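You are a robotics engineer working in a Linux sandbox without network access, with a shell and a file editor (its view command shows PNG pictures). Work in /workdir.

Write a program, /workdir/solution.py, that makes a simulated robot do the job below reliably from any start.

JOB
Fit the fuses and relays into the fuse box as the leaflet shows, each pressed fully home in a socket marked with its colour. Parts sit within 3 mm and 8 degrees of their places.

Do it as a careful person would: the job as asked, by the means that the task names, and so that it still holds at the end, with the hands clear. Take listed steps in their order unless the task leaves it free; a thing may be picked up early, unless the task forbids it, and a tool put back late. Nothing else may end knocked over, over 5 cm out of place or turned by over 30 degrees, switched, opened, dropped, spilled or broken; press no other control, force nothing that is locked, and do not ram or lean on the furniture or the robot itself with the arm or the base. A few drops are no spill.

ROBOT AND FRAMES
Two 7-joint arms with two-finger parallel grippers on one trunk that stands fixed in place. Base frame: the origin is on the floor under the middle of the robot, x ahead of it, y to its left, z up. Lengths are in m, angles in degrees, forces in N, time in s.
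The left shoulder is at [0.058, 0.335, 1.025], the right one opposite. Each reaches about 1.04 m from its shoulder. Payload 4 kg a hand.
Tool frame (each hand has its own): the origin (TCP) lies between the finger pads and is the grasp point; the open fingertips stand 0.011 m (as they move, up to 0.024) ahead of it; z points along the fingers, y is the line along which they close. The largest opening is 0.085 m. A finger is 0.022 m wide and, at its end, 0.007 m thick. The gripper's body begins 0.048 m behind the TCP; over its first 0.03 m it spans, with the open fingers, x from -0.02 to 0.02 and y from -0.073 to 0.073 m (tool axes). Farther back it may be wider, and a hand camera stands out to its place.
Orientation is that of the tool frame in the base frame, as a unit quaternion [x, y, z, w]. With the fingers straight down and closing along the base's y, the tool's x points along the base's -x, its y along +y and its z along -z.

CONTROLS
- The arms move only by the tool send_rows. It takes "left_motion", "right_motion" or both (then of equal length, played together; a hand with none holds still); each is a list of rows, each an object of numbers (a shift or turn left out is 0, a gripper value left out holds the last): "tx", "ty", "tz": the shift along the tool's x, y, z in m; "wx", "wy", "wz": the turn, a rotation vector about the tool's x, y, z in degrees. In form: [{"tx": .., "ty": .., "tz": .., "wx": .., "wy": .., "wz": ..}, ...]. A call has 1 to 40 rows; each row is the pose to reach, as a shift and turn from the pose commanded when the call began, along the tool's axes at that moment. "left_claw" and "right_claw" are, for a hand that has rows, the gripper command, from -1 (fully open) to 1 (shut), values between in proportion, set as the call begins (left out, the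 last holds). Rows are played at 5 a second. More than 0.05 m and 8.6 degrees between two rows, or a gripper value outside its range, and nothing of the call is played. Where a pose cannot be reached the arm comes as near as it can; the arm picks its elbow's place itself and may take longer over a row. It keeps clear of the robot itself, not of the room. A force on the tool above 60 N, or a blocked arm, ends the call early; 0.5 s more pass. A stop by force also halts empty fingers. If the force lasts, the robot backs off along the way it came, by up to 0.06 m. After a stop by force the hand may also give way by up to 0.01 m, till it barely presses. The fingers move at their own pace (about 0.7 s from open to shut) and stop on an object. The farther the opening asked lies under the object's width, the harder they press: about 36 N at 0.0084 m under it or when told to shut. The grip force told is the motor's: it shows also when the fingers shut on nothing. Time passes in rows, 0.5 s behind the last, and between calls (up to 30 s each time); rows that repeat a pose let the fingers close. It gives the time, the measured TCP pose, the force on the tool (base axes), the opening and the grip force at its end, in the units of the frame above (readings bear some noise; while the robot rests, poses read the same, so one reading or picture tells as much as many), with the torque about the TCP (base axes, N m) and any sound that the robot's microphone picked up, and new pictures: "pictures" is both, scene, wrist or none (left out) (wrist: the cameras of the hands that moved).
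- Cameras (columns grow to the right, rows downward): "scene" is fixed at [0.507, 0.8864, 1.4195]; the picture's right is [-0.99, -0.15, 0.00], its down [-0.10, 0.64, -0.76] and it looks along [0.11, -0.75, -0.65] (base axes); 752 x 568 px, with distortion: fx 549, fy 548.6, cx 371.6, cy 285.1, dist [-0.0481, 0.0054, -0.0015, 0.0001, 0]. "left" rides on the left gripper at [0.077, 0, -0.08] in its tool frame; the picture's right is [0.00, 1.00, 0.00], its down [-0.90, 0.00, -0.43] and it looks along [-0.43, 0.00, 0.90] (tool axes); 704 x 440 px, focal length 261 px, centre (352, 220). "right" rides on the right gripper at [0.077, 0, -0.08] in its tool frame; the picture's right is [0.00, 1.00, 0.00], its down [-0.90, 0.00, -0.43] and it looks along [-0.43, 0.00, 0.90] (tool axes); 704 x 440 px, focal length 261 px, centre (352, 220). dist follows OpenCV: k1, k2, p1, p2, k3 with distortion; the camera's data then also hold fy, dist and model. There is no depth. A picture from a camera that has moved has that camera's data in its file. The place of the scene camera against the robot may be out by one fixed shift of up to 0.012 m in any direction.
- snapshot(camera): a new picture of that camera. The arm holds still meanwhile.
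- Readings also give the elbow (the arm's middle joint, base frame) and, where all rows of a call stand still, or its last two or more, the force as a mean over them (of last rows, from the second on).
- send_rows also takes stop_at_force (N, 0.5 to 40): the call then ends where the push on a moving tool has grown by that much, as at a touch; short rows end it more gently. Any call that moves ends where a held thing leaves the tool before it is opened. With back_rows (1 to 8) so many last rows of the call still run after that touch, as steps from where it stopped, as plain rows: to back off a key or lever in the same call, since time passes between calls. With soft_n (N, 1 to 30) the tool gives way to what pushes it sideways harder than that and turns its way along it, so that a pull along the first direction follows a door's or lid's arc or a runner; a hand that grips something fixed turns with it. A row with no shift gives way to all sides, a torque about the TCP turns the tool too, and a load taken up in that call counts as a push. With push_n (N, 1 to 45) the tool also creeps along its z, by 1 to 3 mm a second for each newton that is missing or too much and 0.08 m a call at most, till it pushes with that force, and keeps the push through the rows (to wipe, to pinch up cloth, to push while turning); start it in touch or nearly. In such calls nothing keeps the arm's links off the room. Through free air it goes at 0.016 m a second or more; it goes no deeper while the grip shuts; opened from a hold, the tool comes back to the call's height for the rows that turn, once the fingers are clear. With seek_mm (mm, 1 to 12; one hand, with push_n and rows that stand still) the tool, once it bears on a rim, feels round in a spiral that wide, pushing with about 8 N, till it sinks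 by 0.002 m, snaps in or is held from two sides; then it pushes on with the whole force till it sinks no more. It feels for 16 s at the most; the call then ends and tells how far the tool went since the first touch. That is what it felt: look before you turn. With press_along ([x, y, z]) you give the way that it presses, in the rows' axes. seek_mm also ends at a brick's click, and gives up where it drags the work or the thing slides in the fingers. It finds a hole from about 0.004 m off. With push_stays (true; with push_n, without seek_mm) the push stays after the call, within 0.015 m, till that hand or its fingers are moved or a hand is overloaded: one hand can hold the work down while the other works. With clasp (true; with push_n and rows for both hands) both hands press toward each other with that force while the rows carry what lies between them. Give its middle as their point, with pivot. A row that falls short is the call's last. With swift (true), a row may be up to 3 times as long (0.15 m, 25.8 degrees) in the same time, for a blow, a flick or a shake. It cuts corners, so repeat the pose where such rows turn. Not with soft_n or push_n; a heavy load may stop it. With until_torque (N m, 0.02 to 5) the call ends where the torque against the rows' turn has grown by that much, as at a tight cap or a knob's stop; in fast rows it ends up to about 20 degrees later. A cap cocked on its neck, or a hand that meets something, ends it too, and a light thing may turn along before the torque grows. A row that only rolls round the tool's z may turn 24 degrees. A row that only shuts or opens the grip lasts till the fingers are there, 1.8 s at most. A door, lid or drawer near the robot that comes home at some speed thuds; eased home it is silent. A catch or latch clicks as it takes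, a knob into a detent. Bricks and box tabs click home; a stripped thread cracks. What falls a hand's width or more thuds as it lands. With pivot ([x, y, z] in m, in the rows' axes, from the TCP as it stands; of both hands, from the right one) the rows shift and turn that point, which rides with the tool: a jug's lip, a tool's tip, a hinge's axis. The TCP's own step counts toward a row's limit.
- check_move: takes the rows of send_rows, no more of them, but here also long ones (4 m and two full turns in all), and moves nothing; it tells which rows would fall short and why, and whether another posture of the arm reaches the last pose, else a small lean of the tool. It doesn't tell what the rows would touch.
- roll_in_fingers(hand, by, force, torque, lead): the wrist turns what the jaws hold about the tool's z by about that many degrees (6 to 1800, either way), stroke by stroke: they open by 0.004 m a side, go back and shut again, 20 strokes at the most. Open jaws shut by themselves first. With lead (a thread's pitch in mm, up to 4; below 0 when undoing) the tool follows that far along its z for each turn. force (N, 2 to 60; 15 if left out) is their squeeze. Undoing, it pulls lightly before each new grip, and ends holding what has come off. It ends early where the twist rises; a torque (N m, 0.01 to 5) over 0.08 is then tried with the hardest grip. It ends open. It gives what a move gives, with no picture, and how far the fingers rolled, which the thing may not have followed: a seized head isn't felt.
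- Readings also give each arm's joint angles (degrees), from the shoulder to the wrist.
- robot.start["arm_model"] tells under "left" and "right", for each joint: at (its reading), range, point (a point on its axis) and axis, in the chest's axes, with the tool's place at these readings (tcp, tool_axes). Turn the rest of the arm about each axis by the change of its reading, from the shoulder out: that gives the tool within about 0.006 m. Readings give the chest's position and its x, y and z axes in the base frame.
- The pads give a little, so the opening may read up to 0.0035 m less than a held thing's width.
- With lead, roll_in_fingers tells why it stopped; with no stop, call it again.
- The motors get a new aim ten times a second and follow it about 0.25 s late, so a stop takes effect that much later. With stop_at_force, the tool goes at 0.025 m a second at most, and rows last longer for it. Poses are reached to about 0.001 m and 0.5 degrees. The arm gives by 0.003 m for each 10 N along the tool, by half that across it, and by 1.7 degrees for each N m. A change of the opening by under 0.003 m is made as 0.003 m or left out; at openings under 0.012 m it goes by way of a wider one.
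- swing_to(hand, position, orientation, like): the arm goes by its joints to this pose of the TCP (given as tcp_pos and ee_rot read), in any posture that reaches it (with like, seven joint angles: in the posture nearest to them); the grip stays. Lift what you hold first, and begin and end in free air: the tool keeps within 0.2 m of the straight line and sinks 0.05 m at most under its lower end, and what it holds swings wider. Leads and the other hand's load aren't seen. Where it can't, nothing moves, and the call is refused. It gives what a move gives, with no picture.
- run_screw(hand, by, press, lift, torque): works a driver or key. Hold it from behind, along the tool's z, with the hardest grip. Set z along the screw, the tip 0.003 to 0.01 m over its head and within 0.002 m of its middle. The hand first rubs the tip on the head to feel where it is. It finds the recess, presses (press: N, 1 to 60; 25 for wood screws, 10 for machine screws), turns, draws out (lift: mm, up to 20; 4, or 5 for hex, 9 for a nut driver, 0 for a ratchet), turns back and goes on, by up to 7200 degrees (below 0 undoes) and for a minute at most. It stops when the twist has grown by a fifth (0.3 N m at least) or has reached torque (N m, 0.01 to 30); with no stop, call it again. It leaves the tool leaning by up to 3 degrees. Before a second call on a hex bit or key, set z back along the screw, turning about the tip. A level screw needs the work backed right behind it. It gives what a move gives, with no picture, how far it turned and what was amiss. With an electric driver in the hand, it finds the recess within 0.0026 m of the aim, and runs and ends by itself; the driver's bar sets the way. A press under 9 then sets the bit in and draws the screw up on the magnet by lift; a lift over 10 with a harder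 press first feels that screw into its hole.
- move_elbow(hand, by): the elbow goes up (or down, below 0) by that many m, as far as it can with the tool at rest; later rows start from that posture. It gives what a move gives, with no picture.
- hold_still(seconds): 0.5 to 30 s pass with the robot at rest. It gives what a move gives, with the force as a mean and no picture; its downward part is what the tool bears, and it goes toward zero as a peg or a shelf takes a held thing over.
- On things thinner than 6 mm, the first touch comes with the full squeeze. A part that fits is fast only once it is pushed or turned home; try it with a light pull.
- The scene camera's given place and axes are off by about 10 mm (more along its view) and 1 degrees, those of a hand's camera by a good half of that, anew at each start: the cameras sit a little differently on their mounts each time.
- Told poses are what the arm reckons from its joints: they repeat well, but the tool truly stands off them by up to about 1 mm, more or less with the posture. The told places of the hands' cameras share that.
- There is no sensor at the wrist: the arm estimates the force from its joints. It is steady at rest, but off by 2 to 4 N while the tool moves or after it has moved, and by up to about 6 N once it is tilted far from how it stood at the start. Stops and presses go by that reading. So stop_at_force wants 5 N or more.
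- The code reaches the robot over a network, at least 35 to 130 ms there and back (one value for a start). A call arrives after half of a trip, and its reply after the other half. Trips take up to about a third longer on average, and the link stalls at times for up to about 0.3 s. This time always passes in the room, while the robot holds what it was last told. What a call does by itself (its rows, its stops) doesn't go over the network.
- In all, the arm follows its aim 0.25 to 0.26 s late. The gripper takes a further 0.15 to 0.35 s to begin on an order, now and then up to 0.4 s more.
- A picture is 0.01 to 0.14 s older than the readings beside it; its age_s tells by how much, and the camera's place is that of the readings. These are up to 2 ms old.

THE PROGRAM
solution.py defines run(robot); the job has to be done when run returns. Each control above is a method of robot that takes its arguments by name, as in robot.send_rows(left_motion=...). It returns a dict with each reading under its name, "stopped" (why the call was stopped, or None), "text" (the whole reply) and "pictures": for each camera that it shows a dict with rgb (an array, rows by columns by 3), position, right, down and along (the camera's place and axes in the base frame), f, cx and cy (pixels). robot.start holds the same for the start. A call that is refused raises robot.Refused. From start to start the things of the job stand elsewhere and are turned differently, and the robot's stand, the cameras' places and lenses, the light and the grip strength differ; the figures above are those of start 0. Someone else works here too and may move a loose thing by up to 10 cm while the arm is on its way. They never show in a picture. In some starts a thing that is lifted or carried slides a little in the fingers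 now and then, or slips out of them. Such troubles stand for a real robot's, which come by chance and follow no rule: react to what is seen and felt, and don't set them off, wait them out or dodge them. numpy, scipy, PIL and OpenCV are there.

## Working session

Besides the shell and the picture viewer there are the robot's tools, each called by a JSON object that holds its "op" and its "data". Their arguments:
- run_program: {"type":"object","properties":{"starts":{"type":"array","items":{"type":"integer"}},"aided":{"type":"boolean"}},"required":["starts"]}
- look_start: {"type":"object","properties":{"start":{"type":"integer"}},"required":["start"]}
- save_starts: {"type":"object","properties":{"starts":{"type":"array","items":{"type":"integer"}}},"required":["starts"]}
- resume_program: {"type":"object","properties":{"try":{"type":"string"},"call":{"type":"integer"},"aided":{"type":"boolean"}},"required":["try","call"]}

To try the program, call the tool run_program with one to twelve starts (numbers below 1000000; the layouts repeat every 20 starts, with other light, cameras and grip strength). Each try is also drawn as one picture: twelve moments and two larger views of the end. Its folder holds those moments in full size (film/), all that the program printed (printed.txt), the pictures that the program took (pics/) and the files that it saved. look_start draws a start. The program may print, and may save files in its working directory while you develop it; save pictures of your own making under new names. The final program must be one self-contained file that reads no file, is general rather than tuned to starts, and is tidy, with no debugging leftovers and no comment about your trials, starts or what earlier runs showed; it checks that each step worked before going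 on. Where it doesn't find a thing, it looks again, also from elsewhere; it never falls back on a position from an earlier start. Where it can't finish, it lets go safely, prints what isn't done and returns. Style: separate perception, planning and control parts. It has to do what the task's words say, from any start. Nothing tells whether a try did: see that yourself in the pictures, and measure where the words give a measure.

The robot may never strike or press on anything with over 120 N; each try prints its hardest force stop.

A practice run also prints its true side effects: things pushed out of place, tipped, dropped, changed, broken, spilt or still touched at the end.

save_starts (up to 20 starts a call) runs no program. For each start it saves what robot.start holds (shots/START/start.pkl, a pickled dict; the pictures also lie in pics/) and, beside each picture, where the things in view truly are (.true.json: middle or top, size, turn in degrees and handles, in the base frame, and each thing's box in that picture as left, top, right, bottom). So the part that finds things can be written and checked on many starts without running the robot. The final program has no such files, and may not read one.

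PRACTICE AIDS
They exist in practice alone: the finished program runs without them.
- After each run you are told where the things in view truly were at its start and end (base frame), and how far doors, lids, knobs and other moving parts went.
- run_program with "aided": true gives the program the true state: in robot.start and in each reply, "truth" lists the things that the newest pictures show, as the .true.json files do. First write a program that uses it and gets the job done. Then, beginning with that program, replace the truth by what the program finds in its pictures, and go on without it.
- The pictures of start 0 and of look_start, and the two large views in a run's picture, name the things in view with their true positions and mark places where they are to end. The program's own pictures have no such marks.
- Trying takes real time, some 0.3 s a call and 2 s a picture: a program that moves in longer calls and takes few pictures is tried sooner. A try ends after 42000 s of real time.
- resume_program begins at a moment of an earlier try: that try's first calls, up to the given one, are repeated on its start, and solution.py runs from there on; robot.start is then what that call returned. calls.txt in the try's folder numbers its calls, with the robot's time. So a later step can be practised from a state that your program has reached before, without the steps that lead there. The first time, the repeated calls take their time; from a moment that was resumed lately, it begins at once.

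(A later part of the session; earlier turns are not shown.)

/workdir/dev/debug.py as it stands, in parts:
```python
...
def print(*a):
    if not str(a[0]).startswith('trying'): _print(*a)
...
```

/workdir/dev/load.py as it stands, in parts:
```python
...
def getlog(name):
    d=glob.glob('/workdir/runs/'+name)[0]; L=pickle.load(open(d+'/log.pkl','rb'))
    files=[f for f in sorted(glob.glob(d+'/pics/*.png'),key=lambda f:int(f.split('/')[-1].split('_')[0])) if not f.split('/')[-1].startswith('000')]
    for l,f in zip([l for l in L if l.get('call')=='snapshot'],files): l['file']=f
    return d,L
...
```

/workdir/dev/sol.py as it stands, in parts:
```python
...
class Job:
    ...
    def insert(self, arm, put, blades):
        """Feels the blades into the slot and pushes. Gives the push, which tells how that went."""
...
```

{"op": "run_program", "data": {"starts": [502,503,507,509,514,516]}}

```text
start 502: the program ran to its end; ended at 1959 s after 1488 calls; force stops 0; side effects: none; picture: runs/024_start502/film.png
truly, at the start (base frame, m): ten amp fuse middle [0.64, 0.371, 0.748], turned 165.0 degrees; fifteen amp fuse middle [0.518, 0.103, 0.743], turned -165.0 degrees; five amp fuse middle [0.694, 0.261, 0.748], turned -135.0 degrees; twenty amp fuse middle [0.513, 0.061, 0.743], turned -170.0 degrees; thirty amp fuse middle [0.642, 0.283, 0.748], turned -144.0 degrees; fifteen amp fuse middle [0.797, 0.364, 0.748], turned -114.0 degrees; ten amp fuse middle [0.683, 0.303, 0.748], turned 169.0 degrees; thirty amp fuse middle [0.809, 0.091, 0.748], turned 103.0 degrees; five amp fuse middle [0.73, 0.419, 0.748], turned 27.0 degrees; twenty amp fuse middle [0.656, 0.196, 0.748], turned 171.0 degrees; large forty amp fuse middle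 [0.776, -0.251, 0.749], turned 21.0 degrees; large sixty amp fuse middle [0.806, -0.053, 0.749], turned -5.0 degrees; large fifty amp fuse middle [0.558, -0.303, 0.749], turned 107.0 degrees; large forty amp fuse middle [0.728, -0.148, 0.749], turned -86.0 degrees; horn relay middle [0.632, -0.374, 0.759], turned 42.0 degrees; fan relay middle [0.742, -0.298, 0.759], turned 153.0 degrees
truly, at the end (base frame, m): ten amp fuse middle [0.685, 0.094, 0.794], turned 90.0 degrees; fifteen amp fuse middle [0.685, 0.12, 0.794], turned 90.0 degrees; five amp fuse middle [0.685, 0.042, 0.794], turned -90.0 degrees; twenty amp fuse middle [0.685, 0.016, 0.794], turned -90.0 degrees; thirty amp fuse middle [0.638, 0.016, 0.794], turned -90.0 degrees; fifteen amp fuse middle [0.639, 0.094, 0.794], turned 90.0 degrees; ten amp fuse middle [0.639, 0.12, 0.794], turned 91.0 degrees; thirty amp fuse middle [0.685, 0.068, 0.794], turned 90.0 degrees; five amp fuse middle [0.638, 0.068, 0.794], turned 91.0 degrees; twenty amp fuse middle [0.639, 0.042, 0.794], turned 90.0 degrees; large forty amp fuse middle [0.641, -0.036, 0.802], turned -90.0 degrees; large sixty amp fuse middle [0.641, -0.066, 0.801], turned -89.0 degrees; large fifty amp fuse middle [0.691, -0.036, 0.802], turned -90.0 degrees; large forty amp fuse middle [0.691, -0.066, 0.802], turned -89.0 degrees; horn relay middle [0.742, 0.11, 0.804], turned -180.0 degrees; fan relay middle [0.742, 0.05, 0.804], turned 180.0 degrees
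calls 1488 cpu 167 wall 2432 hitches 7

start 503: the program ran to its end; ended at 1642 s after 1230 calls; force stops 1, the hardest at 60 N; side effects: none; picture: runs/024_start503/film.png
truly, at the start (base frame, m): ten amp fuse middle [0.756, 0.269, 0.748], turned -131.0 degrees; fifteen amp fuse middle [0.766, 0.236, 0.748], turned 18.0 degrees; five amp fuse middle [0.821, -0.018, 0.748], turned 160.0 degrees; twenty amp fuse middle [0.769, 0.347, 0.748], turned -50.0 degrees; thirty amp fuse middle [0.659, 0.374, 0.748], turned -168.0 degrees; fifteen amp fuse middle [0.554, 0.287, 0.748], turned -7.0 degrees; ten amp fuse middle [0.802, 0.363, 0.748], turned 45.0 degrees; thirty amp fuse middle [0.789, 0.406, 0.743], turned 66.0 degrees; five amp fuse middle [0.801, 0.315, 0.748], turned -65.0 degrees; twenty amp fuse middle [0.515, 0.172, 0.743], turned 127.0 degrees; large forty amp fuse middle [0.583, -0.413, 0.749], turned 77.0 degrees; large sixty amp fuse middle [0.558, -0.308, 0.749], turned -167.0 degrees; large fifty amp fuse middle [0.776, -0.31, 0.749], turned 177.0 degrees; large forty amp fuse middle [0.584, -0.348, 0.749], turned -87.0 degrees; horn relay middle [0.511, -0.429, 0.755], turned -156.0 degrees; fan relay middle [0.651, -0.371, 0.759], turned 5.0 degrees
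truly, at the end (base frame, m): ten amp fuse middle [0.638, 0.071, 0.794], turned 90.0 degrees; fifteen amp fuse middle [0.684, 0.07, 0.794], turned -91.0 degrees; five amp fuse middle [0.639, 0.018, 0.794], turned 90.0 degrees; twenty amp fuse middle [0.684, -0.034, 0.794], turned 90.0 degrees; thirty amp fuse middle [0.638, -0.034, 0.794], turned 90.0 degrees; fifteen amp fuse middle [0.638, 0.044, 0.794], turned 90.0 degrees; ten amp fuse middle [0.685, 0.044, 0.794], turned 90.0 degrees; thirty amp fuse middle [0.684, 0.018, 0.794], turned 90.0 degrees; five amp fuse middle [0.685, -0.008, 0.794], turned -90.0 degrees; twenty amp fuse middle [0.638, -0.008, 0.794], turned 90.0 degrees; large forty amp fuse middle [0.64, -0.086, 0.802], turned -90.0 degrees; large sixty amp fuse middle [0.64, -0.116, 0.802], turned -90.0 degrees; large fifty amp fuse middle [0.69, -0.086, 0.801], turned -90.0 degrees; large forty amp fuse middle [0.69, -0.116, 0.801], turned -91.0 degrees; horn relay middle [0.742, 0.06, 0.805], turned -180.0 degrees; fan relay middle [0.742, 0.0, 0.804], turned 90.0 degrees
calls 1230 cpu 161 wall 2176 hitches 6

start 507: the program ran to its end; ended at 2345 s after 1855 calls; force stops 0; side effects: none; picture: runs/024_start507/film.png
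truly, at the start (base frame, m): ten amp fuse middle [0.705, 0.207, 0.748], turned -77.0 degrees; fifteen amp fuse middle [0.565, 0.144, 0.748], turned 136.0 degrees; five amp fuse middle [0.551, 0.35, 0.748], turned -22.0 degrees; twenty amp fuse middle [0.759, 0.289, 0.748], turned -90.0 degrees; thirty amp fuse middle [0.578, 0.246, 0.748], turned -87.0 degrees; fifteen amp fuse middle [0.813, 0.031, 0.748], turned 120.0 degrees; ten amp fuse middle [0.699, 0.279, 0.748], turned 61.0 degrees; thirty amp fuse middle [0.571, 0.298, 0.748], turned -95.0 degrees; five amp fuse middle [0.573, 0.347, 0.748], turned 150.0 degrees; twenty amp fuse middle [0.703, 0.168, 0.748], turned -30.0 degrees; large forty amp fuse middle [0.643, -0.248, 0.749], turned 117.0 degrees; large sixty amp fuse middle [0.555, -0.159, 0.749], turned -8.0 degrees; large fifty amp fuse middle [0.586, -0.279, 0.749], turned -98.0 degrees; large forty amp fuse middle [0.779, -0.24, 0.749], turned -58.0 degrees; horn relay middle [0.555, -0.22, 0.759], turned -117.0 degrees; fan relay middle [0.71, -0.464, 0.758], turned -88.0 degrees
truly, at the end (base frame, m): ten amp fuse middle [0.684, 0.044, 0.794], turned 90.0 degrees; fifteen amp fuse middle [0.638, 0.044, 0.794], turned 90.0 degrees; five amp fuse middle [0.638, 0.018, 0.794], turned 91.0 degrees; twenty amp fuse middle [0.638, -0.008, 0.794], turned 89.0 degrees; thirty amp fuse middle [0.684, 0.018, 0.794], turned 90.0 degrees; fifteen amp fuse middle [0.685, 0.07, 0.794], turned 90.0 degrees; ten amp fuse middle [0.639, 0.07, 0.794], turned 90.0 degrees; thirty amp fuse middle [0.638, -0.034, 0.794], turned 90.0 degrees; five amp fuse middle [0.684, -0.008, 0.794], turned 90.0 degrees; twenty amp fuse middle [0.684, -0.034, 0.794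], turned 90.0 degrees; large forty amp fuse middle [0.69, -0.116, 0.802], turned -90.0 degrees; large sixty amp fuse middle [0.641, -0.116, 0.802], turned -90.0 degrees; large fifty amp fuse middle [0.832, -0.05, 0.749], turned 92.0 degrees; large forty amp fuse middle [0.64, -0.086, 0.801], turned -90.0 degrees; horn relay middle [0.742, 0.06, 0.804], turned 180.0 degrees; fan relay middle [0.742, 0.0, 0.804], turned -180.0 degrees
not done: red large fuse (step 3)
calls 1855 cpu 525 wall 3075 hitches 12

start 509: the program ran to its end; ended at 1540 s after 1146 calls; force stops 0; side effects: none; picture: runs/024_start509/film.png
truly, at the start (base frame, m): ten amp fuse middle [0.56, 0.354, 0.748], turned 154.0 degrees; fifteen amp fuse middle [0.689, 0.46, 0.748], turned -64.0 degrees; five amp fuse middle [0.787, 0.48, 0.748], turned -117.0 degrees; twenty amp fuse middle [0.504, 0.452, 0.743], turned 0.0 degrees; thirty amp fuse middle [0.549, 0.456, 0.748], turned -50.0 degrees; fifteen amp fuse middle [0.801, 0.379, 0.748], turned 56.0 degrees; ten amp fuse middle [0.758, 0.285, 0.748], turned 143.0 degrees; thirty amp fuse middle [0.569, 0.247, 0.748], turned 119.0 degrees; five amp fuse middle [0.639, 0.283, 0.748], turned -139.0 degrees; twenty amp fuse middle [0.793, 0.314, 0.748], turned 53.0 degrees; large forty amp fuse middle [0.745, -0.134, 0.749], turned 164.0 degrees; large sixty amp fuse middle [0.512, -0.071, 0.744], turned -98.0 degrees; large fifty amp fuse middle [0.634, -0.277, 0.749], turned 171.0 degrees; large forty amp fuse middle [0.72, -0.214, 0.749], turned -93.0 degrees; horn relay middle [0.81, -0.122, 0.759], turned 159.0 degrees; fan relay middle [0.563, -0.2, 0.759], turned -121.0 degrees
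truly, at the end (base frame, m): ten amp fuse middle [0.685, 0.194, 0.794], turned 90.0 degrees; fifteen amp fuse middle [0.684, 0.22, 0.794], turned 91.0 degrees; five amp fuse middle [0.638, 0.168, 0.794], turned 90.0 degrees; twenty amp fuse middle [0.684, 0.116, 0.794], turned 90.0 degrees; thirty amp fuse middle [0.638, 0.116, 0.794], turned 90.0 degrees; fifteen amp fuse middle [0.638, 0.194, 0.794], turned -89.0 degrees; ten amp fuse middle [0.638, 0.22, 0.794], turned 90.0 degrees; thirty amp fuse middle [0.685, 0.168, 0.794], turned 90.0 degrees; five amp fuse middle [0.684, 0.142, 0.794], turned 90.0 degrees; twenty amp fuse middle [0.639, 0.142, 0.794], turned -89.0 degrees; large forty amp fuse middle [0.69, 0.034, 0.802], turned -90.0 degrees; large sixty amp fuse middle [0.64, 0.034, 0.801], turned -91.0 degrees; large fifty amp fuse middle [0.69, 0.064, 0.801], turned -90.0 degrees; large forty amp fuse middle [0.64, 0.064, 0.801], turned -90.0 degrees; horn relay middle [0.742, 0.21, 0.804], turned 180.0 degrees; fan relay middle [0.742, 0.15, 0.804], turned 180.0 degrees
calls 1146 cpu 130 wall 2032 hitches 3

start 514: the program ran to its end; ended at 1590 s after 1200 calls; force stops 1, the hardest at 60 N; side effects: none; picture: runs/024_start514/film.png
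truly, at the start (base frame, m): ten amp fuse middle [0.76, 0.133, 0.748], turned 2.0 degrees; fifteen amp fuse middle [0.688, 0.159, 0.748], turned 155.0 degrees; five amp fuse middle [0.563, 0.057, 0.748], turned 32.0 degrees; twenty amp fuse middle [0.766, 0.198, 0.748], turned -163.0 degrees; thirty amp fuse middle [0.513, 0.014, 0.743], turned 68.0 degrees; fifteen amp fuse middle [0.779, 0.326, 0.748], turned 24.0 degrees; ten amp fuse middle [0.739, 0.422, 0.743], turned 19.0 degrees; thirty amp fuse middle [0.707, 0.213, 0.748], turned 4.0 degrees; five amp fuse middle [0.549, 0.374, 0.748], turned -21.0 degrees; twenty amp fuse middle [0.592, 0.374, 0.748], turned -174.0 degrees; large forty amp fuse middle [0.759, -0.308, 0.749], turned 162.0 degrees; large sixty amp fuse middle [0.68, -0.432, 0.749], turned 176.0 degrees; large fifty amp fuse middle [0.748, -0.205, 0.749], turned -139.0 degrees; large forty amp fuse middle [0.549, -0.051, 0.749], turned 86.0 degrees; horn relay middle [0.562, -0.261, 0.759], turned 91.0 degrees; fan relay middle [0.645, -0.303, 0.759], turned 107.0 degrees
truly, at the end (base frame, m): ten amp fuse middle [0.639, 0.071, 0.794], turned 90.0 degrees; fifteen amp fuse middle [0.638, 0.044, 0.794], turned 90.0 degrees; five amp fuse middle [0.684, -0.008, 0.794], turned 90.0 degrees; twenty amp fuse middle [0.685, -0.034, 0.794], turned -90.0 degrees; thirty amp fuse middle [0.638, -0.034, 0.794], turned 90.0 degrees; fifteen amp fuse middle [0.685, 0.07, 0.794], turned 90.0 degrees; ten amp fuse middle [0.685, 0.044, 0.794], turned 90.0 degrees; thirty amp fuse middle [0.685, 0.018, 0.794], turned 90.0 degrees; five amp fuse middle [0.639, 0.018, 0.794], turned -89.0 degrees; twenty amp fuse middle [0.639, -0.008, 0.794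], turned 90.0 degrees; large forty amp fuse middle [0.64, -0.086, 0.801], turned -90.0 degrees; large sixty amp fuse middle [0.641, -0.116, 0.802], turned 90.0 degrees; large fifty amp fuse middle [0.69, -0.086, 0.801], turned -91.0 degrees; large forty amp fuse middle [0.69, -0.116, 0.801], turned -90.0 degrees; horn relay middle [0.742, 0.06, 0.804], turned 180.0 degrees; fan relay middle [0.742, 0.0, 0.804], turned -180.0 degrees
calls 1200 cpu 146 wall 2079 hitches 5

start 516: the program ran to its end; ended at 2144 s after 1625 calls; force stops 0; side effects: none; picture: runs/024_start516/film.png
truly, at the start (base frame, m): ten amp fuse middle [0.758, 0.404, 0.748], turned 98.0 degrees; fifteen amp fuse middle [0.693, 0.436, 0.748], turned -135.0 degrees; five amp fuse middle [0.641, 0.329, 0.748], turned -40.0 degrees; twenty amp fuse middle [0.627, 0.28, 0.748], turned -44.0 degrees; thirty amp fuse middle [0.762, 0.237, 0.748], turned -30.0 degrees; fifteen amp fuse middle [0.788, 0.421, 0.748], turned -23.0 degrees; ten amp fuse middle [0.625, 0.429, 0.748], turned -64.0 degrees; thirty amp fuse middle [0.766, 0.275, 0.748], turned -150.0 degrees; five amp fuse middle [0.556, 0.349, 0.748], turned 17.0 degrees; twenty amp fuse middle [0.55, 0.27, 0.748], turned 163.0 degrees; large forty amp fuse middle [0.783, -0.109, 0.749], turned -171.0 degrees; large sixty amp fuse middle [0.548, -0.318, 0.749], turned -88.0 degrees; large fifty amp fuse middle [0.802, -0.374, 0.744], turned 93.0 degrees; large forty amp fuse middle [0.774, -0.177, 0.749], turned -9.0 degrees; horn relay middle [0.545, 0.063, 0.761], turned 7.0 degrees; fan relay middle [0.581, -0.157, 0.759], turned 67.0 degrees
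truly, at the end (base frame, m): ten amp fuse middle [0.638, 0.17, 0.794], turned 90.0 degrees; fifteen amp fuse middle [0.638, 0.144, 0.794], turned 90.0 degrees; five amp fuse middle [0.684, 0.092, 0.794], turned 90.0 degrees; twenty amp fuse middle [0.639, 0.092, 0.794], turned 90.0 degrees; thirty amp fuse middle [0.684, 0.118, 0.794], turned 90.0 degrees; fifteen amp fuse middle [0.685, 0.17, 0.794], turned 90.0 degrees; ten amp fuse middle [0.684, 0.144, 0.794], turned 90.0 degrees; thirty amp fuse middle [0.639, 0.066, 0.794], turned 90.0 degrees; five amp fuse middle [0.638, 0.118, 0.794], turned 90.0 degrees; twenty amp fuse middle [0.685, 0.066, 0.794], turned 90.0 degrees; large forty amp fuse middle [0.69, -0.016, 0.802], turned -90.0 degrees; large sixty amp fuse middle [0.64, -0.016, 0.801], turned -91.0 degrees; large fifty amp fuse middle [0.705, 0.04, 0.787], turned 74.0 degrees; large forty amp fuse middle [0.64, 0.014, 0.801], turned -90.0 degrees; horn relay middle [0.742, 0.16, 0.804], turned 180.0 degrees; fan relay middle [0.742, 0.1, 0.804], turned -180.0 degrees
not done: red large fuse (step 3)
calls 1625 cpu 553 wall 2815 hitches 12
```

```bash
cd /workdir && export OMP_NUM_THREADS=1 OPENBLAS_NUM_THREADS=1; cat dev/evs.py | head -40; cat dev/bad.sh; for s in 507 516; do echo == $s; cat runs/024_start$s/printed.txt | cut -c1-150; done; grep -n -i "stop" runs/024_start503/calls.txt | grep -v stop_at | head; grep -n -i "stop" runs/024_start514/calls.txt | grep -v stop_at | head
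```

```text
import sys,pickle,glob; sys.path.insert(0,'/workdir/dev')
from load import *
def desc(t): return 'h%.0f t%.0f %s'%(np.degrees(np.arctan2(t[1,2],t[0,2])),lean(t),'up' if t[2,0]>0 else 'dn')
def v(x): return '('+' '.join('%.1f'%a for a in x)+')'
def events(name,a=0,b=1e9,tags=None): return lines(pickle.load(open(glob.glob('/workdir/runs/'+name)[0]+'/log.pkl','rb')),a,b,tags)
def lines(L,a=0,b=1e9,tags=None):
    line=''
    for l in L:
        if not a<=l['n']<=b: continue
        t=l.get('tag'); s=None
        if 'call' in l:
            if l['reply'].get('stopped') and 'stop_at_force' not in l['args']: s='STOP@%d'%l['n']
            else: continue
        elif tags and t not in tags: continue
        elif t=='plan': s='\n%d %s %s %s %s[%s>%s]'%(l['n'],l['what'].upper(),l['part'],l['hand'][0],'(%.0f %.0f %.0f)'%tuple(l['pick'][:3,3]*1e3),desc(l['pick']),desc(l['put']))
        elif t=='hover': s='hov%.2f %.1fmm %.0fd'%(l['share'],*l['moved'])
        elif t in('lowered','laid','dragged'): s='%s z%.1f'%(t[:3],l['off'][2]) if t!='dragged' else 'drag'+v(l['off'])
        elif t=='shut': s='w%.1f/%.1f'%(l['opening']*1e3,l['width']*1e3)
        elif t=='box_view': s='%s%s'%(l['hand'][0],l['edges'])
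        elif t=='aim':
            d=inverse(l['guess'])@l['frame']; s='aim@%d %.2f %s%s'%(l['n'],l['share'],v(d[:3,3]*1e3),v(np.degrees(turn_of(d[:3,:3]))))
        elif t=='push': s='%s%.1f:%.0f%s'%('~' if l.get('sway') else '',l['sunk']*1e3,l['force'][2],'*' if l['snapped'] else '')
        elif t=='inserted': s='%s miss%s'%('IN' if l['entered'] else 'BLOCKED',v(l['miss']))
        elif t=='pressed': s='PRESS%s%s'%('*' if l['snapped'] else '',v(l['miss']))
        elif t=='seated': s='seat %.1f %.2f'%(l['result'][0]*1e3,l['result'][1])
        elif t=='hitch': s='HITCH@%d '%l['n']+l['why'][:70]
        elif t=='swing': s='SWING'
        elif t=='parts': s='SURVEY@%d:%d'%(l['n'],len(l['parts']))
        elif t=='note': s=l['text']
        if s: line+=' '+s
    return line
if __name__=='__main__':
    print(events(sys.argv[1],int(sys.argv[2]) if len(sys.argv)>2 else 0,int(sys.argv[3]) if len(sys.argv)>3 else 1e9,sys.argv[4].split(',') if len(sys.argv)>4 else None))
for r in "$@"; do echo "== $r"; python3 /workdir/dev/evs.py $r | grep -e HITCH -e BLOCKED -e STOP -e PRESS -e DRAG -e WEAK -e DROPPED -e SURVEY | sed -E 's/ ELBOW[lr][0-9]+//g; s/ ~?-?[0-9]+\.[0-9]:-?[0-9]+//g' | cut -c1-${W:-480}; done
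== 507
not done: red large fuse (step 3)
calls 1855 cpu 525 wall 3075 hitches 12
== 516
not done: red large fuse (step 3)
calls 1625 cpu 553 wall 2815 hitches 12
```

View /workdir/runs/024_start516/film.png

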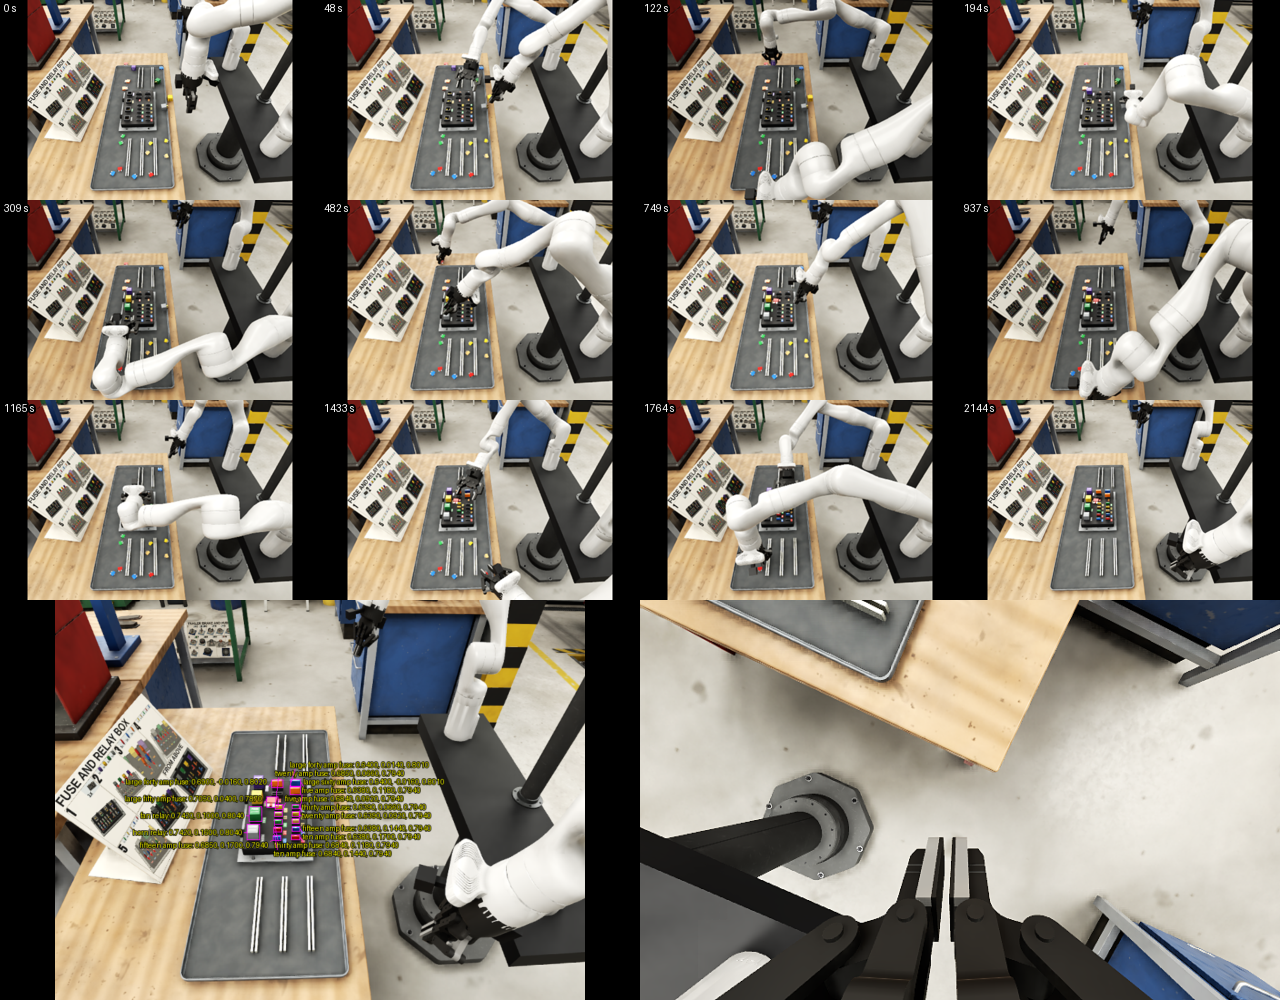

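```bash
cd /workdir && export OMP_NUM_THREADS=1 OPENBLAS_NUM_THREADS=1; W=520 bash dev/bad.sh 024_start516 024_start507 024_start503 024_start514
```

```text
== 024_start516
 SURVEY@91:18 
183 FIT green relay r (-120 -245 -13)[h52 t48 up>h0 t42 dn] hov0.71 0.5mm 1d low z0.1 w28.1/27.8 tug5.1 r95 l127 aim@203 0.69 (0.0 -0.0 -0.7)(-0.0 -0.5 -0.0) WEAK BLOCKED miss(0.3 -0.3 8.6) tug5.4 r93 l125 aim@214 0.69 (0.1 -0.0 -0.1)(0.0 -0.2 0.0) WEAK BLOCKED miss(-0.3 -1.1 8.7) tug4.6 r81 l125 aim@225 0.67 (0.0 -0.0 -0.0)(-0.0 -0.1 0.0)* IN miss(-0.4 1.7 0.8) r53 l38 seat 0.1 0.68 
304 DRAG red large fuse r (97 -445 -9)[h-15 t25 up>h-15 t25 up] hov0.72 1.2mm 0d low z0.0 drag(24.0 -6.2 -0.4) SURVEY@330:14 
330 DRAG red large fuse r (129 -441 -9)[h-60 t25 up>h-60 t25 up] hov0.81 0.2mm 0d low z-0.5 drag(12.5 -21.8 -0.9) SURVEY@356:14 
373 FIT red large fuse r (93 -391 -18)[h60 t60 up>h90 t30 dn] hov0.81 0.5mm 4d low z-0.0 w28.1/28.2 tug5.2 DROPPED HITCH@389 the red large fuse slipped out of the fingers SURVEY@407:14 
407 DRAG red large fuse l (16 -34 60)[h-90 t25 up>h-90 t25 up] hov1.00 0.3mm 0d low z-0.2 drag(0.3 -24.9 -1.6) SURVEY@433:14 HITCH@433 there is no way to take the red large fuse SURVEY@449:14 HITCH@449 there is no way to take the red large fuse SURVEY@465:14 HITCH@465 there is no way to take the red large fuse SURVEY@489:14 HITCH@489 there is no way to take the red large fuse SURVEY@514:14 HITCH@514 there is no way to take the red large fuse SURVEY@538:14 HITCH@538 there is no way to take the red large fuse SURVEY@
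860 DRAG blue large fuse r (-149 -398 -4)[h60 t25 up>h60 t25 up] hov0.85 0.5mm 0d low z-0.6 drag(12.6 19.6 0.8) SURVEY@882:11 
985 FIT tan fuse l (-62 271 -18)[h-39 t60 up>h-90 t30 dn] hov0.71 0.2mm 0d low z0.5 w19.2/19.0 tug4.9 l149 r163 aim@1003 0.69 (-0.2 -0.0 -0.2)(0.0 -0.2 0.0) WEAK BLOCKED miss(1.3 -0.1 5.6) tug5.1 l147 r159 aim@1013 0.69 (-0.0 0.0 0.0)(0.0 -0.2 0.0)* IN miss(0.2 0.1 -0.0) l185 r183 seat 2.0 0.62 
1238 FIT tan fuse l (-148 274 -14)[h17 t42 up>h-90 t48 dn] hov0.78 0.3mm 0d low z-0.1 w19.2/19.0 tug4.9 l163 r162 aim@1256 0.65 (0.1 0.1 -0.6)(0.0 -0.1 0.0) WEAK BLOCKED miss(-0.0 0.0 4.9) tug4.2 l159 r164 aim@1266 0.67 (0.0 0.1 0.0)(0.0 -0.2 0.0)* IN miss(0.1 -0.1 -0.2) l193 r180 seat 0.3 0.71 
1326 MOVE red fuse l (70 330 -12)[h-81 t0 dn>h-89 t0 up] hov0.74 0.4mm 0d low z0.5 w14.9/19.0 HITCH@1336 the red fuse could not be taken as planned SURVEY@1353:1 SURVEY@1379:1 SURVEY@1427:1 
1444 FIT red fuse l (107 326 -18)[h60 t60 up>h-90 t30 dn] hov0.75 0.2mm 0d low z-0.0 w19.2/19.0 tug4.8 l68 r161 aim@1464 0.63 (-0.7 -0.1 -1.0)(-0.0 -0.2 0.0)* IN miss(0.4 0.4 0.6) l142 r129 seat 0.2 0.74 SURVEY@1501:0 SURVEY@1549:0 SURVEY@1573:0 SURVEY@1621:0
== 024_start507
 SURVEY@93:18 
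292 FIT red large fuse r (56 -280 -18)[h0 t60 up>h90 t30 dn] hov0.70 0.3mm 0d low z-0.2 w28.1/28.2 tug5.6 DROPPED HITCH@307 the red large fuse slipped out of the fingers SURVEY@324:14 
324 DRAG red large fuse r (35 -58 54)[h0 t25 up>h0 t25 up] hov1.04 0.2mm 0d low z-0.5 drag(24.6 -0.0 0.4) SURVEY@349:14 
349 DRAG red large fuse r (49 -58 54)[h0 t25 up>h0 t25 up] hov1.02 0.1mm 1d low z0.2 drag(25.0 -0.5 0.6) SURVEY@374:14 
374 DRAG red large fuse r (68 -65 54)[h30 t25 up>h30 t25 up] hov1.01 0.2mm 1d low z0.2 drag(21.9 12.4 -2.3) SURVEY@399:14 
399 DRAG red large fuse r (77 -34 54)[h-15 t25 up>h-15 t25 up] hov0.90 0.0mm 0d low z-0.4 drag(24.7 -6.7 -1.6) SURVEY@424:14 HITCH@424 there is no way to take the red large fuse SURVEY@439:14 HITCH@439 there is no way to take the red large fuse SURVEY@454:14 HITCH@454 there is no way to take the red large fuse SURVEY@478:14 
478 DRAG red large fuse r (115 -36 -4)[h0 t25 up>h0 t25 up] hov0.80 0.3mm 0d low z0.7 drag(23.7 0.7 1.3) SURVEY@503:14 HITCH@503 there is no way to take the red large fuse SURVEY@527:14 HITCH@527 there is no way to take the red large fuse SURVEY@552:14 HITCH@552 there is no way to take the red large fuse SURVEY@576:14 HITCH@576 there is no way to take the red large fuse SURVEY@601:14 HITCH@601 there is no way to take the red large fuse SURVEY@625:13 SURVEY@675:13 SURVEY@699:13 SURVEY@749:13 
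813 FIT orange large fuse r (57 -261 -18)[h-0 t60 up>h90 t30 dn] hov0.81 1.2mm 1d low z-0.4 w28.1/28.2 tug4.9 r52 l87 aim@831 0.66 (0.6 -0.0 0.6)(-0.0 0.1 0.0) WEAK BLOCKED miss(0.8 0.4 6.9) tug7.1 r60 l87 aim@841 0.65 (0.0 -0.0 0.2)(-0.0 -0.1 0.0) WEAK BLOCKED miss(0.6 -0.4 6.5) tug5.3 r58 l87 aim@853 0.67 (0.1 -0.1 -0.0)(-0.0 0.3 0.0)* IN miss(0.2 1.3 0.1) r141 l87 seat 0.6 0.84 
866 FIT blue large fuse r (-152 -127 -18)[h-7 t60 up>h90 t30 dn] hov0.80 0.3mm 0d low z0.4 w28.1/28.2 tug5.2 r53 l109 aim@884 0.59 (0.1 -0.1 -1.0)(-0.0 -0.2 0.0) WEAK BLOCKED miss(0.5 0.4 5.1) tug2.3 rNone l109 aim@895 0.62 (0.3 0.0 1.1)(-0.0 -0.2 -0.0) WEAK BLOCKED miss(0.5 -0.6 5.8) tug6.0 r53 l107 aim@906 0.63 (-0.1 0.0 -0.1)(-0.0 -0.2 -0.0)* IN miss(0.5 1.4 0.4) r188 l104 seat 0.5 0.70 
1043 FIT green fuse l (-125 135 -18)[h-90 t60 up>h-90 t30 dn] hov0.79 1.2mm 0d low z-0.3 w19.2/19.0 tug4.8 l145 r174 aim@1062 0.50 (-0.4 -0.1 0.0)(0.0 -0.0 -0.0) BLOCKED miss(0.6 0.1 5.2) tug0.1 l198 r214 seat 4.5 0.71 WEAK PRESS(0.2 -0.6 4.4) STOP@1088 PRESS(4.6 -4.2 2.6) HITCH@1089 the green fuse (step 4) is not home SURVEY@1104:8 SURVEY@1130:8 SURVEY@1180:8 
1180 MOVE green fuse r (-11 49 38)[h-20 t28 dn>h105 t54 up] hov0.83 0.8mm 2d low z0.7 STOP@1189 w14.4/25.4 HITCH@1191 the green fuse could not be taken as planned SURVEY@1209:8 SURVEY@1235:8 SURVEY@1285:9 
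1363 FIT red fuse l (-121 135 -18)[h-105 t60 up>h-90 t30 dn] hov0.79 0.3mm 0d low z0.1 w19.2/19.0 tug5.1 l110 r173 aim@1382 0.60 (-0.2 -0.1 -1.0)(-0.0 -0.1 -0.0) BLOCKED miss(1.0 -0.2 5.1) tug5.5 l122 r175 aim@1391 0.55 (0.1 0.1 -0.1)(0.0 -0.1 -0.0)* IN miss(0.8 -0.6 -0.1) l168 r197 seat 0.2 0.71 
1654 FIT red fuse l (92 347 -18)[h60 t60 up>h-90 t30 dn] hov0.79 0.4mm 1d low z-0.0 w19.2/19.0 tug4.7 l62 r137 aim@1672 0.58 (0.2 0.0 -0.3)(0.0 -0.1 0.0)* IN miss(0.7 -0.1 0.8) l153 r168 seat 0.5 0.72 HITCH@1683 there is no way to take the red large fuse SURVEY@1702:0 SURVEY@1726:0 SURVEY@1777:0 SURVEY@1801:0 SURVEY@1851:0
== 024_start503
 SURVEY@93:18 
127 FIT purple relay r (77 -354 -18)[h60 t60 up>h0 t30 dn] hov0.65 0.5mm 0d low z-0.3 w28.1/27.8 tug5.1 r27 l73 aim@148 0.64 (-1.6 -0.2 -1.2)(0.0 -0.3 0.0) WEAK BLOCKED miss(0.1 0.0 5.7) tug0.1 r98 l81 seat 6.1 0.71 WEAK PRESS(1.7 0.6 6.6) STOP@172 PRESS*(0.8 -0.5 1.1) 
207 FIT green relay r (-57 -343 -16)[h5 t54 up>h0 t36 dn] hov0.70 1.4mm 2d low z-0.5 w28.1/27.8 tug4.6 STOP@223 HITCH@223 the right arm did not get where it was sent (stopped in row 11 (right  SURVEY@238:16 
382 FIT orange large fuse r (-110 -407 -18)[h76 t60 up>h90 t30 dn] hov0.76 0.8mm 0d low z-0.0 w28.1/28.2 tug5.6 r72 l122 aim@402 0.64 (0.3 0.2 0.2)(-0.0 0.2 -0.0) WEAK* IN miss(0.1 -0.0 1.4) r200 l122 seat 0.9 0.78 
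415 DRAG orange large fuse r (-99 -296 -4)[h-120 t25 up>h-120 t25 up] hov0.81 0.9mm 1d low z-0.3 drag(-11.2 -19.9 0.8) SURVEY@440:12 
504 FIT blue large fuse r (78 -331 -18)[h60 t60 up>h90 t30 dn] hov0.74 0.3mm 0d low z-0.2 w28.1/28.2 tug4.8 DROPPED HITCH@521 the blue large fuse slipped out of the fingers SURVEY@539:11 
539 FIT blue large fuse r (-72 -74 38)[h-90 t6 dn>h-90 t6 dn] hov0.84 0.1mm 0d low z0.6 w28.1/28.2 tug6.0 r113 l196 aim@557 0.75 (2.6 0.1 1.4)(0.0 0.4 0.0) WEAK BLOCKED miss(0.9 -1.6 5.2) tug5.8 r114 l196 aim@569 0.74 (-0.2 0.0 -0.2)(0.0 0.2 0.0)* IN miss(0.4 -2.8 -1.2) r118 l196 seat 0.6 0.69 
616 FIT tan fuse l (104 363 -18)[h-64 t60 up>h-90 t30 dn] hov0.81 0.3mm 0d low z0.3 w19.1/19.0 tug5.9 DROPPED HITCH@631 the tan fuse slipped out of the fingers SURVEY@649:9 
668 FIT tan fuse l (-139 -68 -18)[h30 t60 up>h-90 t30 dn] hov0.71 0.9mm 1d low z0.4 w19.1/19.0 tug5.5 l161 r182 aim@689 0.61 (-0.1 -0.1 0.2)(-0.0 -0.2 -0.0) WEAK BLOCKED miss(1.2 0.3 4.8) tug5.0 l164 r184 aim@699 0.60 (-0.2 -0.0 -0.1)(0.0 -0.1 -0.0)* IN miss(0.3 -0.4 0.1) l209 r81 seat 2.0 0.58 
760 FIT red fuse l (101 380 -16)[h45 t54 up>h-90 t36 dn] hov0.82 0.6mm 1d low z0.2 w19.1/19.0 tug5.7 l105 r162 aim@778 0.64 (-0.3 0.1 -0.5)(-0.0 -0.3 0.0) BLOCKED miss(1.1 -0.1 5.9) tug5.2 l104 r161 aim@787 0.60 (-0.1 -0.1 0.1)(-0.0 -0.4 0.0)* IN miss(0.7 0.3 0.6) l174 r183 seat 0.1 0.52 
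799 FIT blue fuse l (57 259 -18)[h18 t60 up>h-90 t30 dn] hov0.70 1.2mm 2d low z0.6 w19.1/19.0 tug4.9 DROPPED HITCH@815 the blue fuse slipped out of the fingers SURVEY@833:6 
922 MOVE yellow fuse l (-176 201 -20)[h117 t0 dn>h-3 t0 dn] hov0.74 0.8mm 1d low z1.4 STOP@931 w14.9/24.9 HITCH@932 the yellow fuse could not be taken as planned SWING SURVEY@954:4 
1104 FIT red fuse l (-125 376 -18)[h-90 t60 up>h-90 t30 dn] hov0.80 0.6mm 1d low z-0.6 w19.1/19.0 tug4.8 l65 r153 aim@1124 0.63 (0.4 -0.1 0.4)(-0.0 -0.3 -0.0) WEAK BLOCKED miss(0.9 0.6 5.2) tug4.8 l69 r153 aim@1134 0.60 (-0.1 -0.0 -0.2)(-0.0 -0.2 0.0) WEAK BLOCKED miss(1.2 0.8 4.7) tug5.2 l64 r153 aim@1144 0.51 (-0.3 -0.1 -0.1)(-0.0 -0.3 0.0) BLOCKED miss(0.6 0.9 6.8) tug5.8 l66 r153 aim@1153 0.55 (-1.4 0.0 1.7)(0.0 -14.4 -0.0) BLOCKED miss(0.3 -0.3 7.2) tug4.7 HITCH@1160 the red fuse did not go into its socket lai
1184 FIT red fuse l (-125 374 -15)[h-90 t48 up>h-90 t42 dn] hov0.79 0.3mm 0d low z0.1 w19.1/19.0 tug5.0 l75 r131 aim@1203 0.63 (0.2 -0.3 -0.3)(-0.0 -0.3 0.0) WEAK BLOCKED miss(1.1 0.2 5.0) tug4.7 l82 r154 aim@1214 0.63 (0.1 -0.1 0.6)(0.0 -0.2 0.0)* IN miss(-0.1 -0.7 0.6) l202 r154 seat 0.6 0.68
== 024_start514
 SURVEY@94:18 
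228 FIT grey relay r (-133 -249 -10)[h69 t54 up>h0 t36 dn] hov0.66 0.3mm 1d low z-0.0 w28.0/27.8 tug5.2 r123 l75 aim@249 0.58 (1.4 -0.0 0.9)(-0.0 -7.6 -0.0) STOP@262 BLOCKED miss(3.9 -0.3 4.8) tug0.1 r115 l182 seat 6.3 0.40* PRESS*(-3.1 -1.1 1.5) 
458 FIT blue large fuse r (57 -380 -18)[h-0 t60 up>h90 t30 dn] hov0.70 1.4mm 1d low z0.1 w28.4/28.2 tug4.6 DROPPED HITCH@473 the blue large fuse slipped out of the fingers SURVEY@491:11 
559 FIT yellow fuse r (-139 172 -18)[h30 t60 up>h90 t30 dn] hov0.78 1.3mm 1d low z0.2 w19.2/19.0 tug5.1 r85 l164 aim@579 0.60 (0.2 0.1 -0.6)(0.0 -0.1 -0.0) WEAK BLOCKED miss(0.8 -0.6 4.6) tug5.3 r94 l162 aim@589 0.58 (-0.2 -0.1 -0.2)(0.0 -0.1 -0.0)* IN miss(0.4 -0.7 0.5) r172 l195 seat 0.2 0.73 
633 FIT green fuse l (0 242 -18)[h4 t60 up>h-90 t30 dn] hov0.77 0.7mm 1d low z-0.1 w19.2/19.0 tug5.0 DROPPED HITCH@648 the green fuse slipped out of the fingers SURVEY@665:8 
863 FIT yellow fuse l (-123 375 -16)[h-105 t54 up>h-90 t36 dn] hov0.79 0.1mm 0d low z0.0 w19.2/19.0 tug5.0 l183 r138 aim@883 0.63 (-0.0 0.0 -0.2)(-0.0 -0.2 -0.0) WEAK BLOCKED miss(0.8 -0.3 5.3) tug5.4 l181 r130 aim@893 0.62 (0.0 0.1 0.1)(-0.0 -0.2 -0.0)* IN miss(1.0 -0.8 0.3) l220 r189 seat 0.1 0.73 
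906 DRAG tan fuse l (-151 407 -8)[h-15 t25 up>h-15 t25 up] hov0.77 0.8mm 0d low z0.6 drag(4.1 -0.3 0.8) SURVEY@928:3 
928 DRAG tan fuse l (-149 405 -8)[h-30 t25 up>h-30 t25 up] hov0.80 0.2mm 0d low z0.5 drag(20.8 -10.1 1.0) SURVEY@950:3 
967 FIT tan fuse l (-125 396 -18)[h-90 t60 up>h-90 t30 dn] hov0.77 1.8mm 1d low z0.1 w19.2/19.0 tug4.9 DROPPED HITCH@984 the tan fuse slipped out of the fingers SURVEY@1000:3 HITCH@1000 there is no way to take the tan fuse SURVEY@1019:3 
1038 FIT tan fuse l (-138 92 -18)[h30 t60 up>h-90 t30 dn] hov0.81 0.6mm 0d low z0.1 w19.2/19.0 tug4.3 l146 r160 aim@1058 0.63 (0.7 -0.2 -0.7)(-0.0 -0.2 0.0) WEAK BLOCKED miss(1.1 -0.2 5.0) tug5.4 l145 r158 aim@1068 0.65 (-0.0 0.0 -0.0)(-0.0 -0.2 0.0)* IN miss(0.3 -0.1 0.3) l202 r184 seat 2.1 0.60 
1127 MOVE red fuse l (74 167 -14)[h47 t10 up>h-15 t10 up] hov0.75 0.7mm 0d low z0.4 w14.8/25.4 HITCH@1137 the red fuse could not be taken as planned SURVEY@1156:1 
1156 FIT red fuse l (56 184 -18)[h-43 t60 up>h-90 t30 dn] hov0.68 0.4mm 1d low z-0.2 w19.2/19.0 tug4.3 l67 r164 aim@1175 0.59 (-0.4 -0.0 -1.0)(0.0 -0.3 0.0) WEAK BLOCKED miss(0.6 -0.3 5.0) tug5.0 l67 r164 aim@1185 0.61 (0.0 0.0 -0.0)(0.0 -0.2 0.0)* IN miss(0.6 0.0 0.0) l141 r145 seat 0.1 0.64
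```

```bash
cd /workdir && export OMP_NUM_THREADS=1 OPENBLAS_NUM_THREADS=1; cat dev/dump.py | head -30; python3 - <<'EOF'
import sys; sys.path.insert(0,'/workdir/dev')
from load import *
def show(name,a,b):
    d,L=getlog(name)
    for l in L:
        if a<=l['n']<=b and 'call' in l:
            r=l['reply']; args={k:(len(v) if isinstance(v,list) and k.endswith('motion') else v) for k,v in l['args'].items()}
            h='left' if any('left' in str(k) or v=='left' for k,v in args.items()) else 'right'
            print(l['n'],l['call'],args,np.array(r.get(h+'_tcp_pos',[0]))*1e3,r.get(h+'_wrist_force'),r.get(h+'_opening'),r.get(h+'_joint angles'),str(r.get('stopped'))[:260],r.get('heard'))
show('024_start503',207,226)
EOF
```

```text
import pickle,cv2,os,sys,shutil
L=pickle.load(open(sys.argv[1]+'/log.pkl','rb'))
shutil.rmtree('/tmp/v',ignore_errors=True); os.makedirs('/tmp/v',exist_ok=True)
for i,l in enumerate(L):
    if 'pic' in l: cv2.imwrite(f'/tmp/v/{i:02d}.png',l['pic']['rgb'][...,::-1])
print([(i,l['hand'][0],l['tag']) for i,l in enumerate(L) if 'pic' in l])
207 snapshot {'camera': 'left'} [0.] None None None None None
208 check_move {'right_motion': 28} [0.] None None None None None
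209 send_rows {'right_motion': 21, 'right_claw': 0.1606096131301289} [ 644.8 -393.4  825. ] [-0.7, -0.1, -0.8] 0.0356 [-4.0, 45.3, 13.2, 125.9, 27.0, -47.3, 0.4] None None
210 send_rows {'right_motion': 6, 'right_claw': 0.1606096131301289} [ 637.7 -428.2  813.8] [0.4, -1.0, -0.9] 0.0356 [-14.8, 47.6, 7.7, 125.2, 31.8, -49.8, -11.1] None None
211 snapshot {'camera': 'right'} [0.] None None None None None
212 check_move {'right_motion': 7} [0.] None None None None None
213 send_rows {'right_motion': 6, 'right_claw': 0.1606096131301289} [ 631.5 -372.7  806.6] [0.9, -1.3, -1.5] 0.0356 [-5.2, 48.6, 8.3, 129.1, 20.4, -53.1, -8.5] None None
214 snapshot {'camera': 'right'} [0.] None None None None None
215 send_rows {'right_motion': 2, 'right_claw': 0.1606096131301289} [ 631.4 -374.7  802.6] [0.4, -1.7, -1.9] 0.0356 [-6.5, 49.5, 8.4, 128.8, 22.8, -54.5, -7.8] None None
216 send_rows {'right_motion': 8, 'stop_at_force': 10} [ 631.1 -373.5  767.8] [0.3, -1.0, -0.8] 0.0356 [-6.8, 55.6, 8.0, 127.7, 21.5, -59.2, -6.5] None None
217 send_rows {'right_motion': 3, 'right_claw': 0.4419695193434935} [ 631.1 -373.3  768.1] [-0.3, -1.5, -1.1] 0.0281 [-6.8, 55.6, 8.0, 127.8, 21.4, -59.3, -6.4] None None
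218 send_rows {'right_motion': 3} [ 631.4 -372.9  772.7] [1.2, -0.6, -2.1] 0.0281 [-6.8, 54.8, 7.9, 127.9, 21.6, -58.6, -6.6] None None
219 send_rows {'right_motion': 4, 'right_claw': 1.0} [ 631.1 -373.   813.4] [-0.1, -1.3, -2.5] 0.0281 [-7.2, 47.6, 7.5, 129.1, 23.4, -52.8, -8.3] None None
220 check_move {'left_motion': 15} [0.] None None None None None
221 send_rows {'left_motion': 15} [418.6 499.2 978. ] [-1.2, 3.1, 0.1] 0.0851 [-37.1, 10.4, 3.0, 112.3, -24.5, 51.6, 79.5] None None
222 check_move {'right_motion': 26} [0.] None None None None None
223 send_rows {'right_motion': 20} [ 677.7 -202.7  866.9] [0.3, -0.3, -1.4] 0.0 [36.5, 40.6, 30.4, 113.7, 25.7, -17.5, 37.2] stopped in row 11 (right hand): the held thing left the tool; the commanded pose is now the measured one None
224 check_move {'right_motion': 13} [0.] None None None None None
225 send_rows {'right_motion': 13, 'right_claw': 0.9062133645955451} [ 591.2 -155.2  854.1] [0.7, -0.8, -1.7] 0.004 [39.4, 35.0, 23.3, 106.5, -12.3, 17.8, -11.8] None None
226 snapshot {'camera': 'right'} [0.] None None None None None
```

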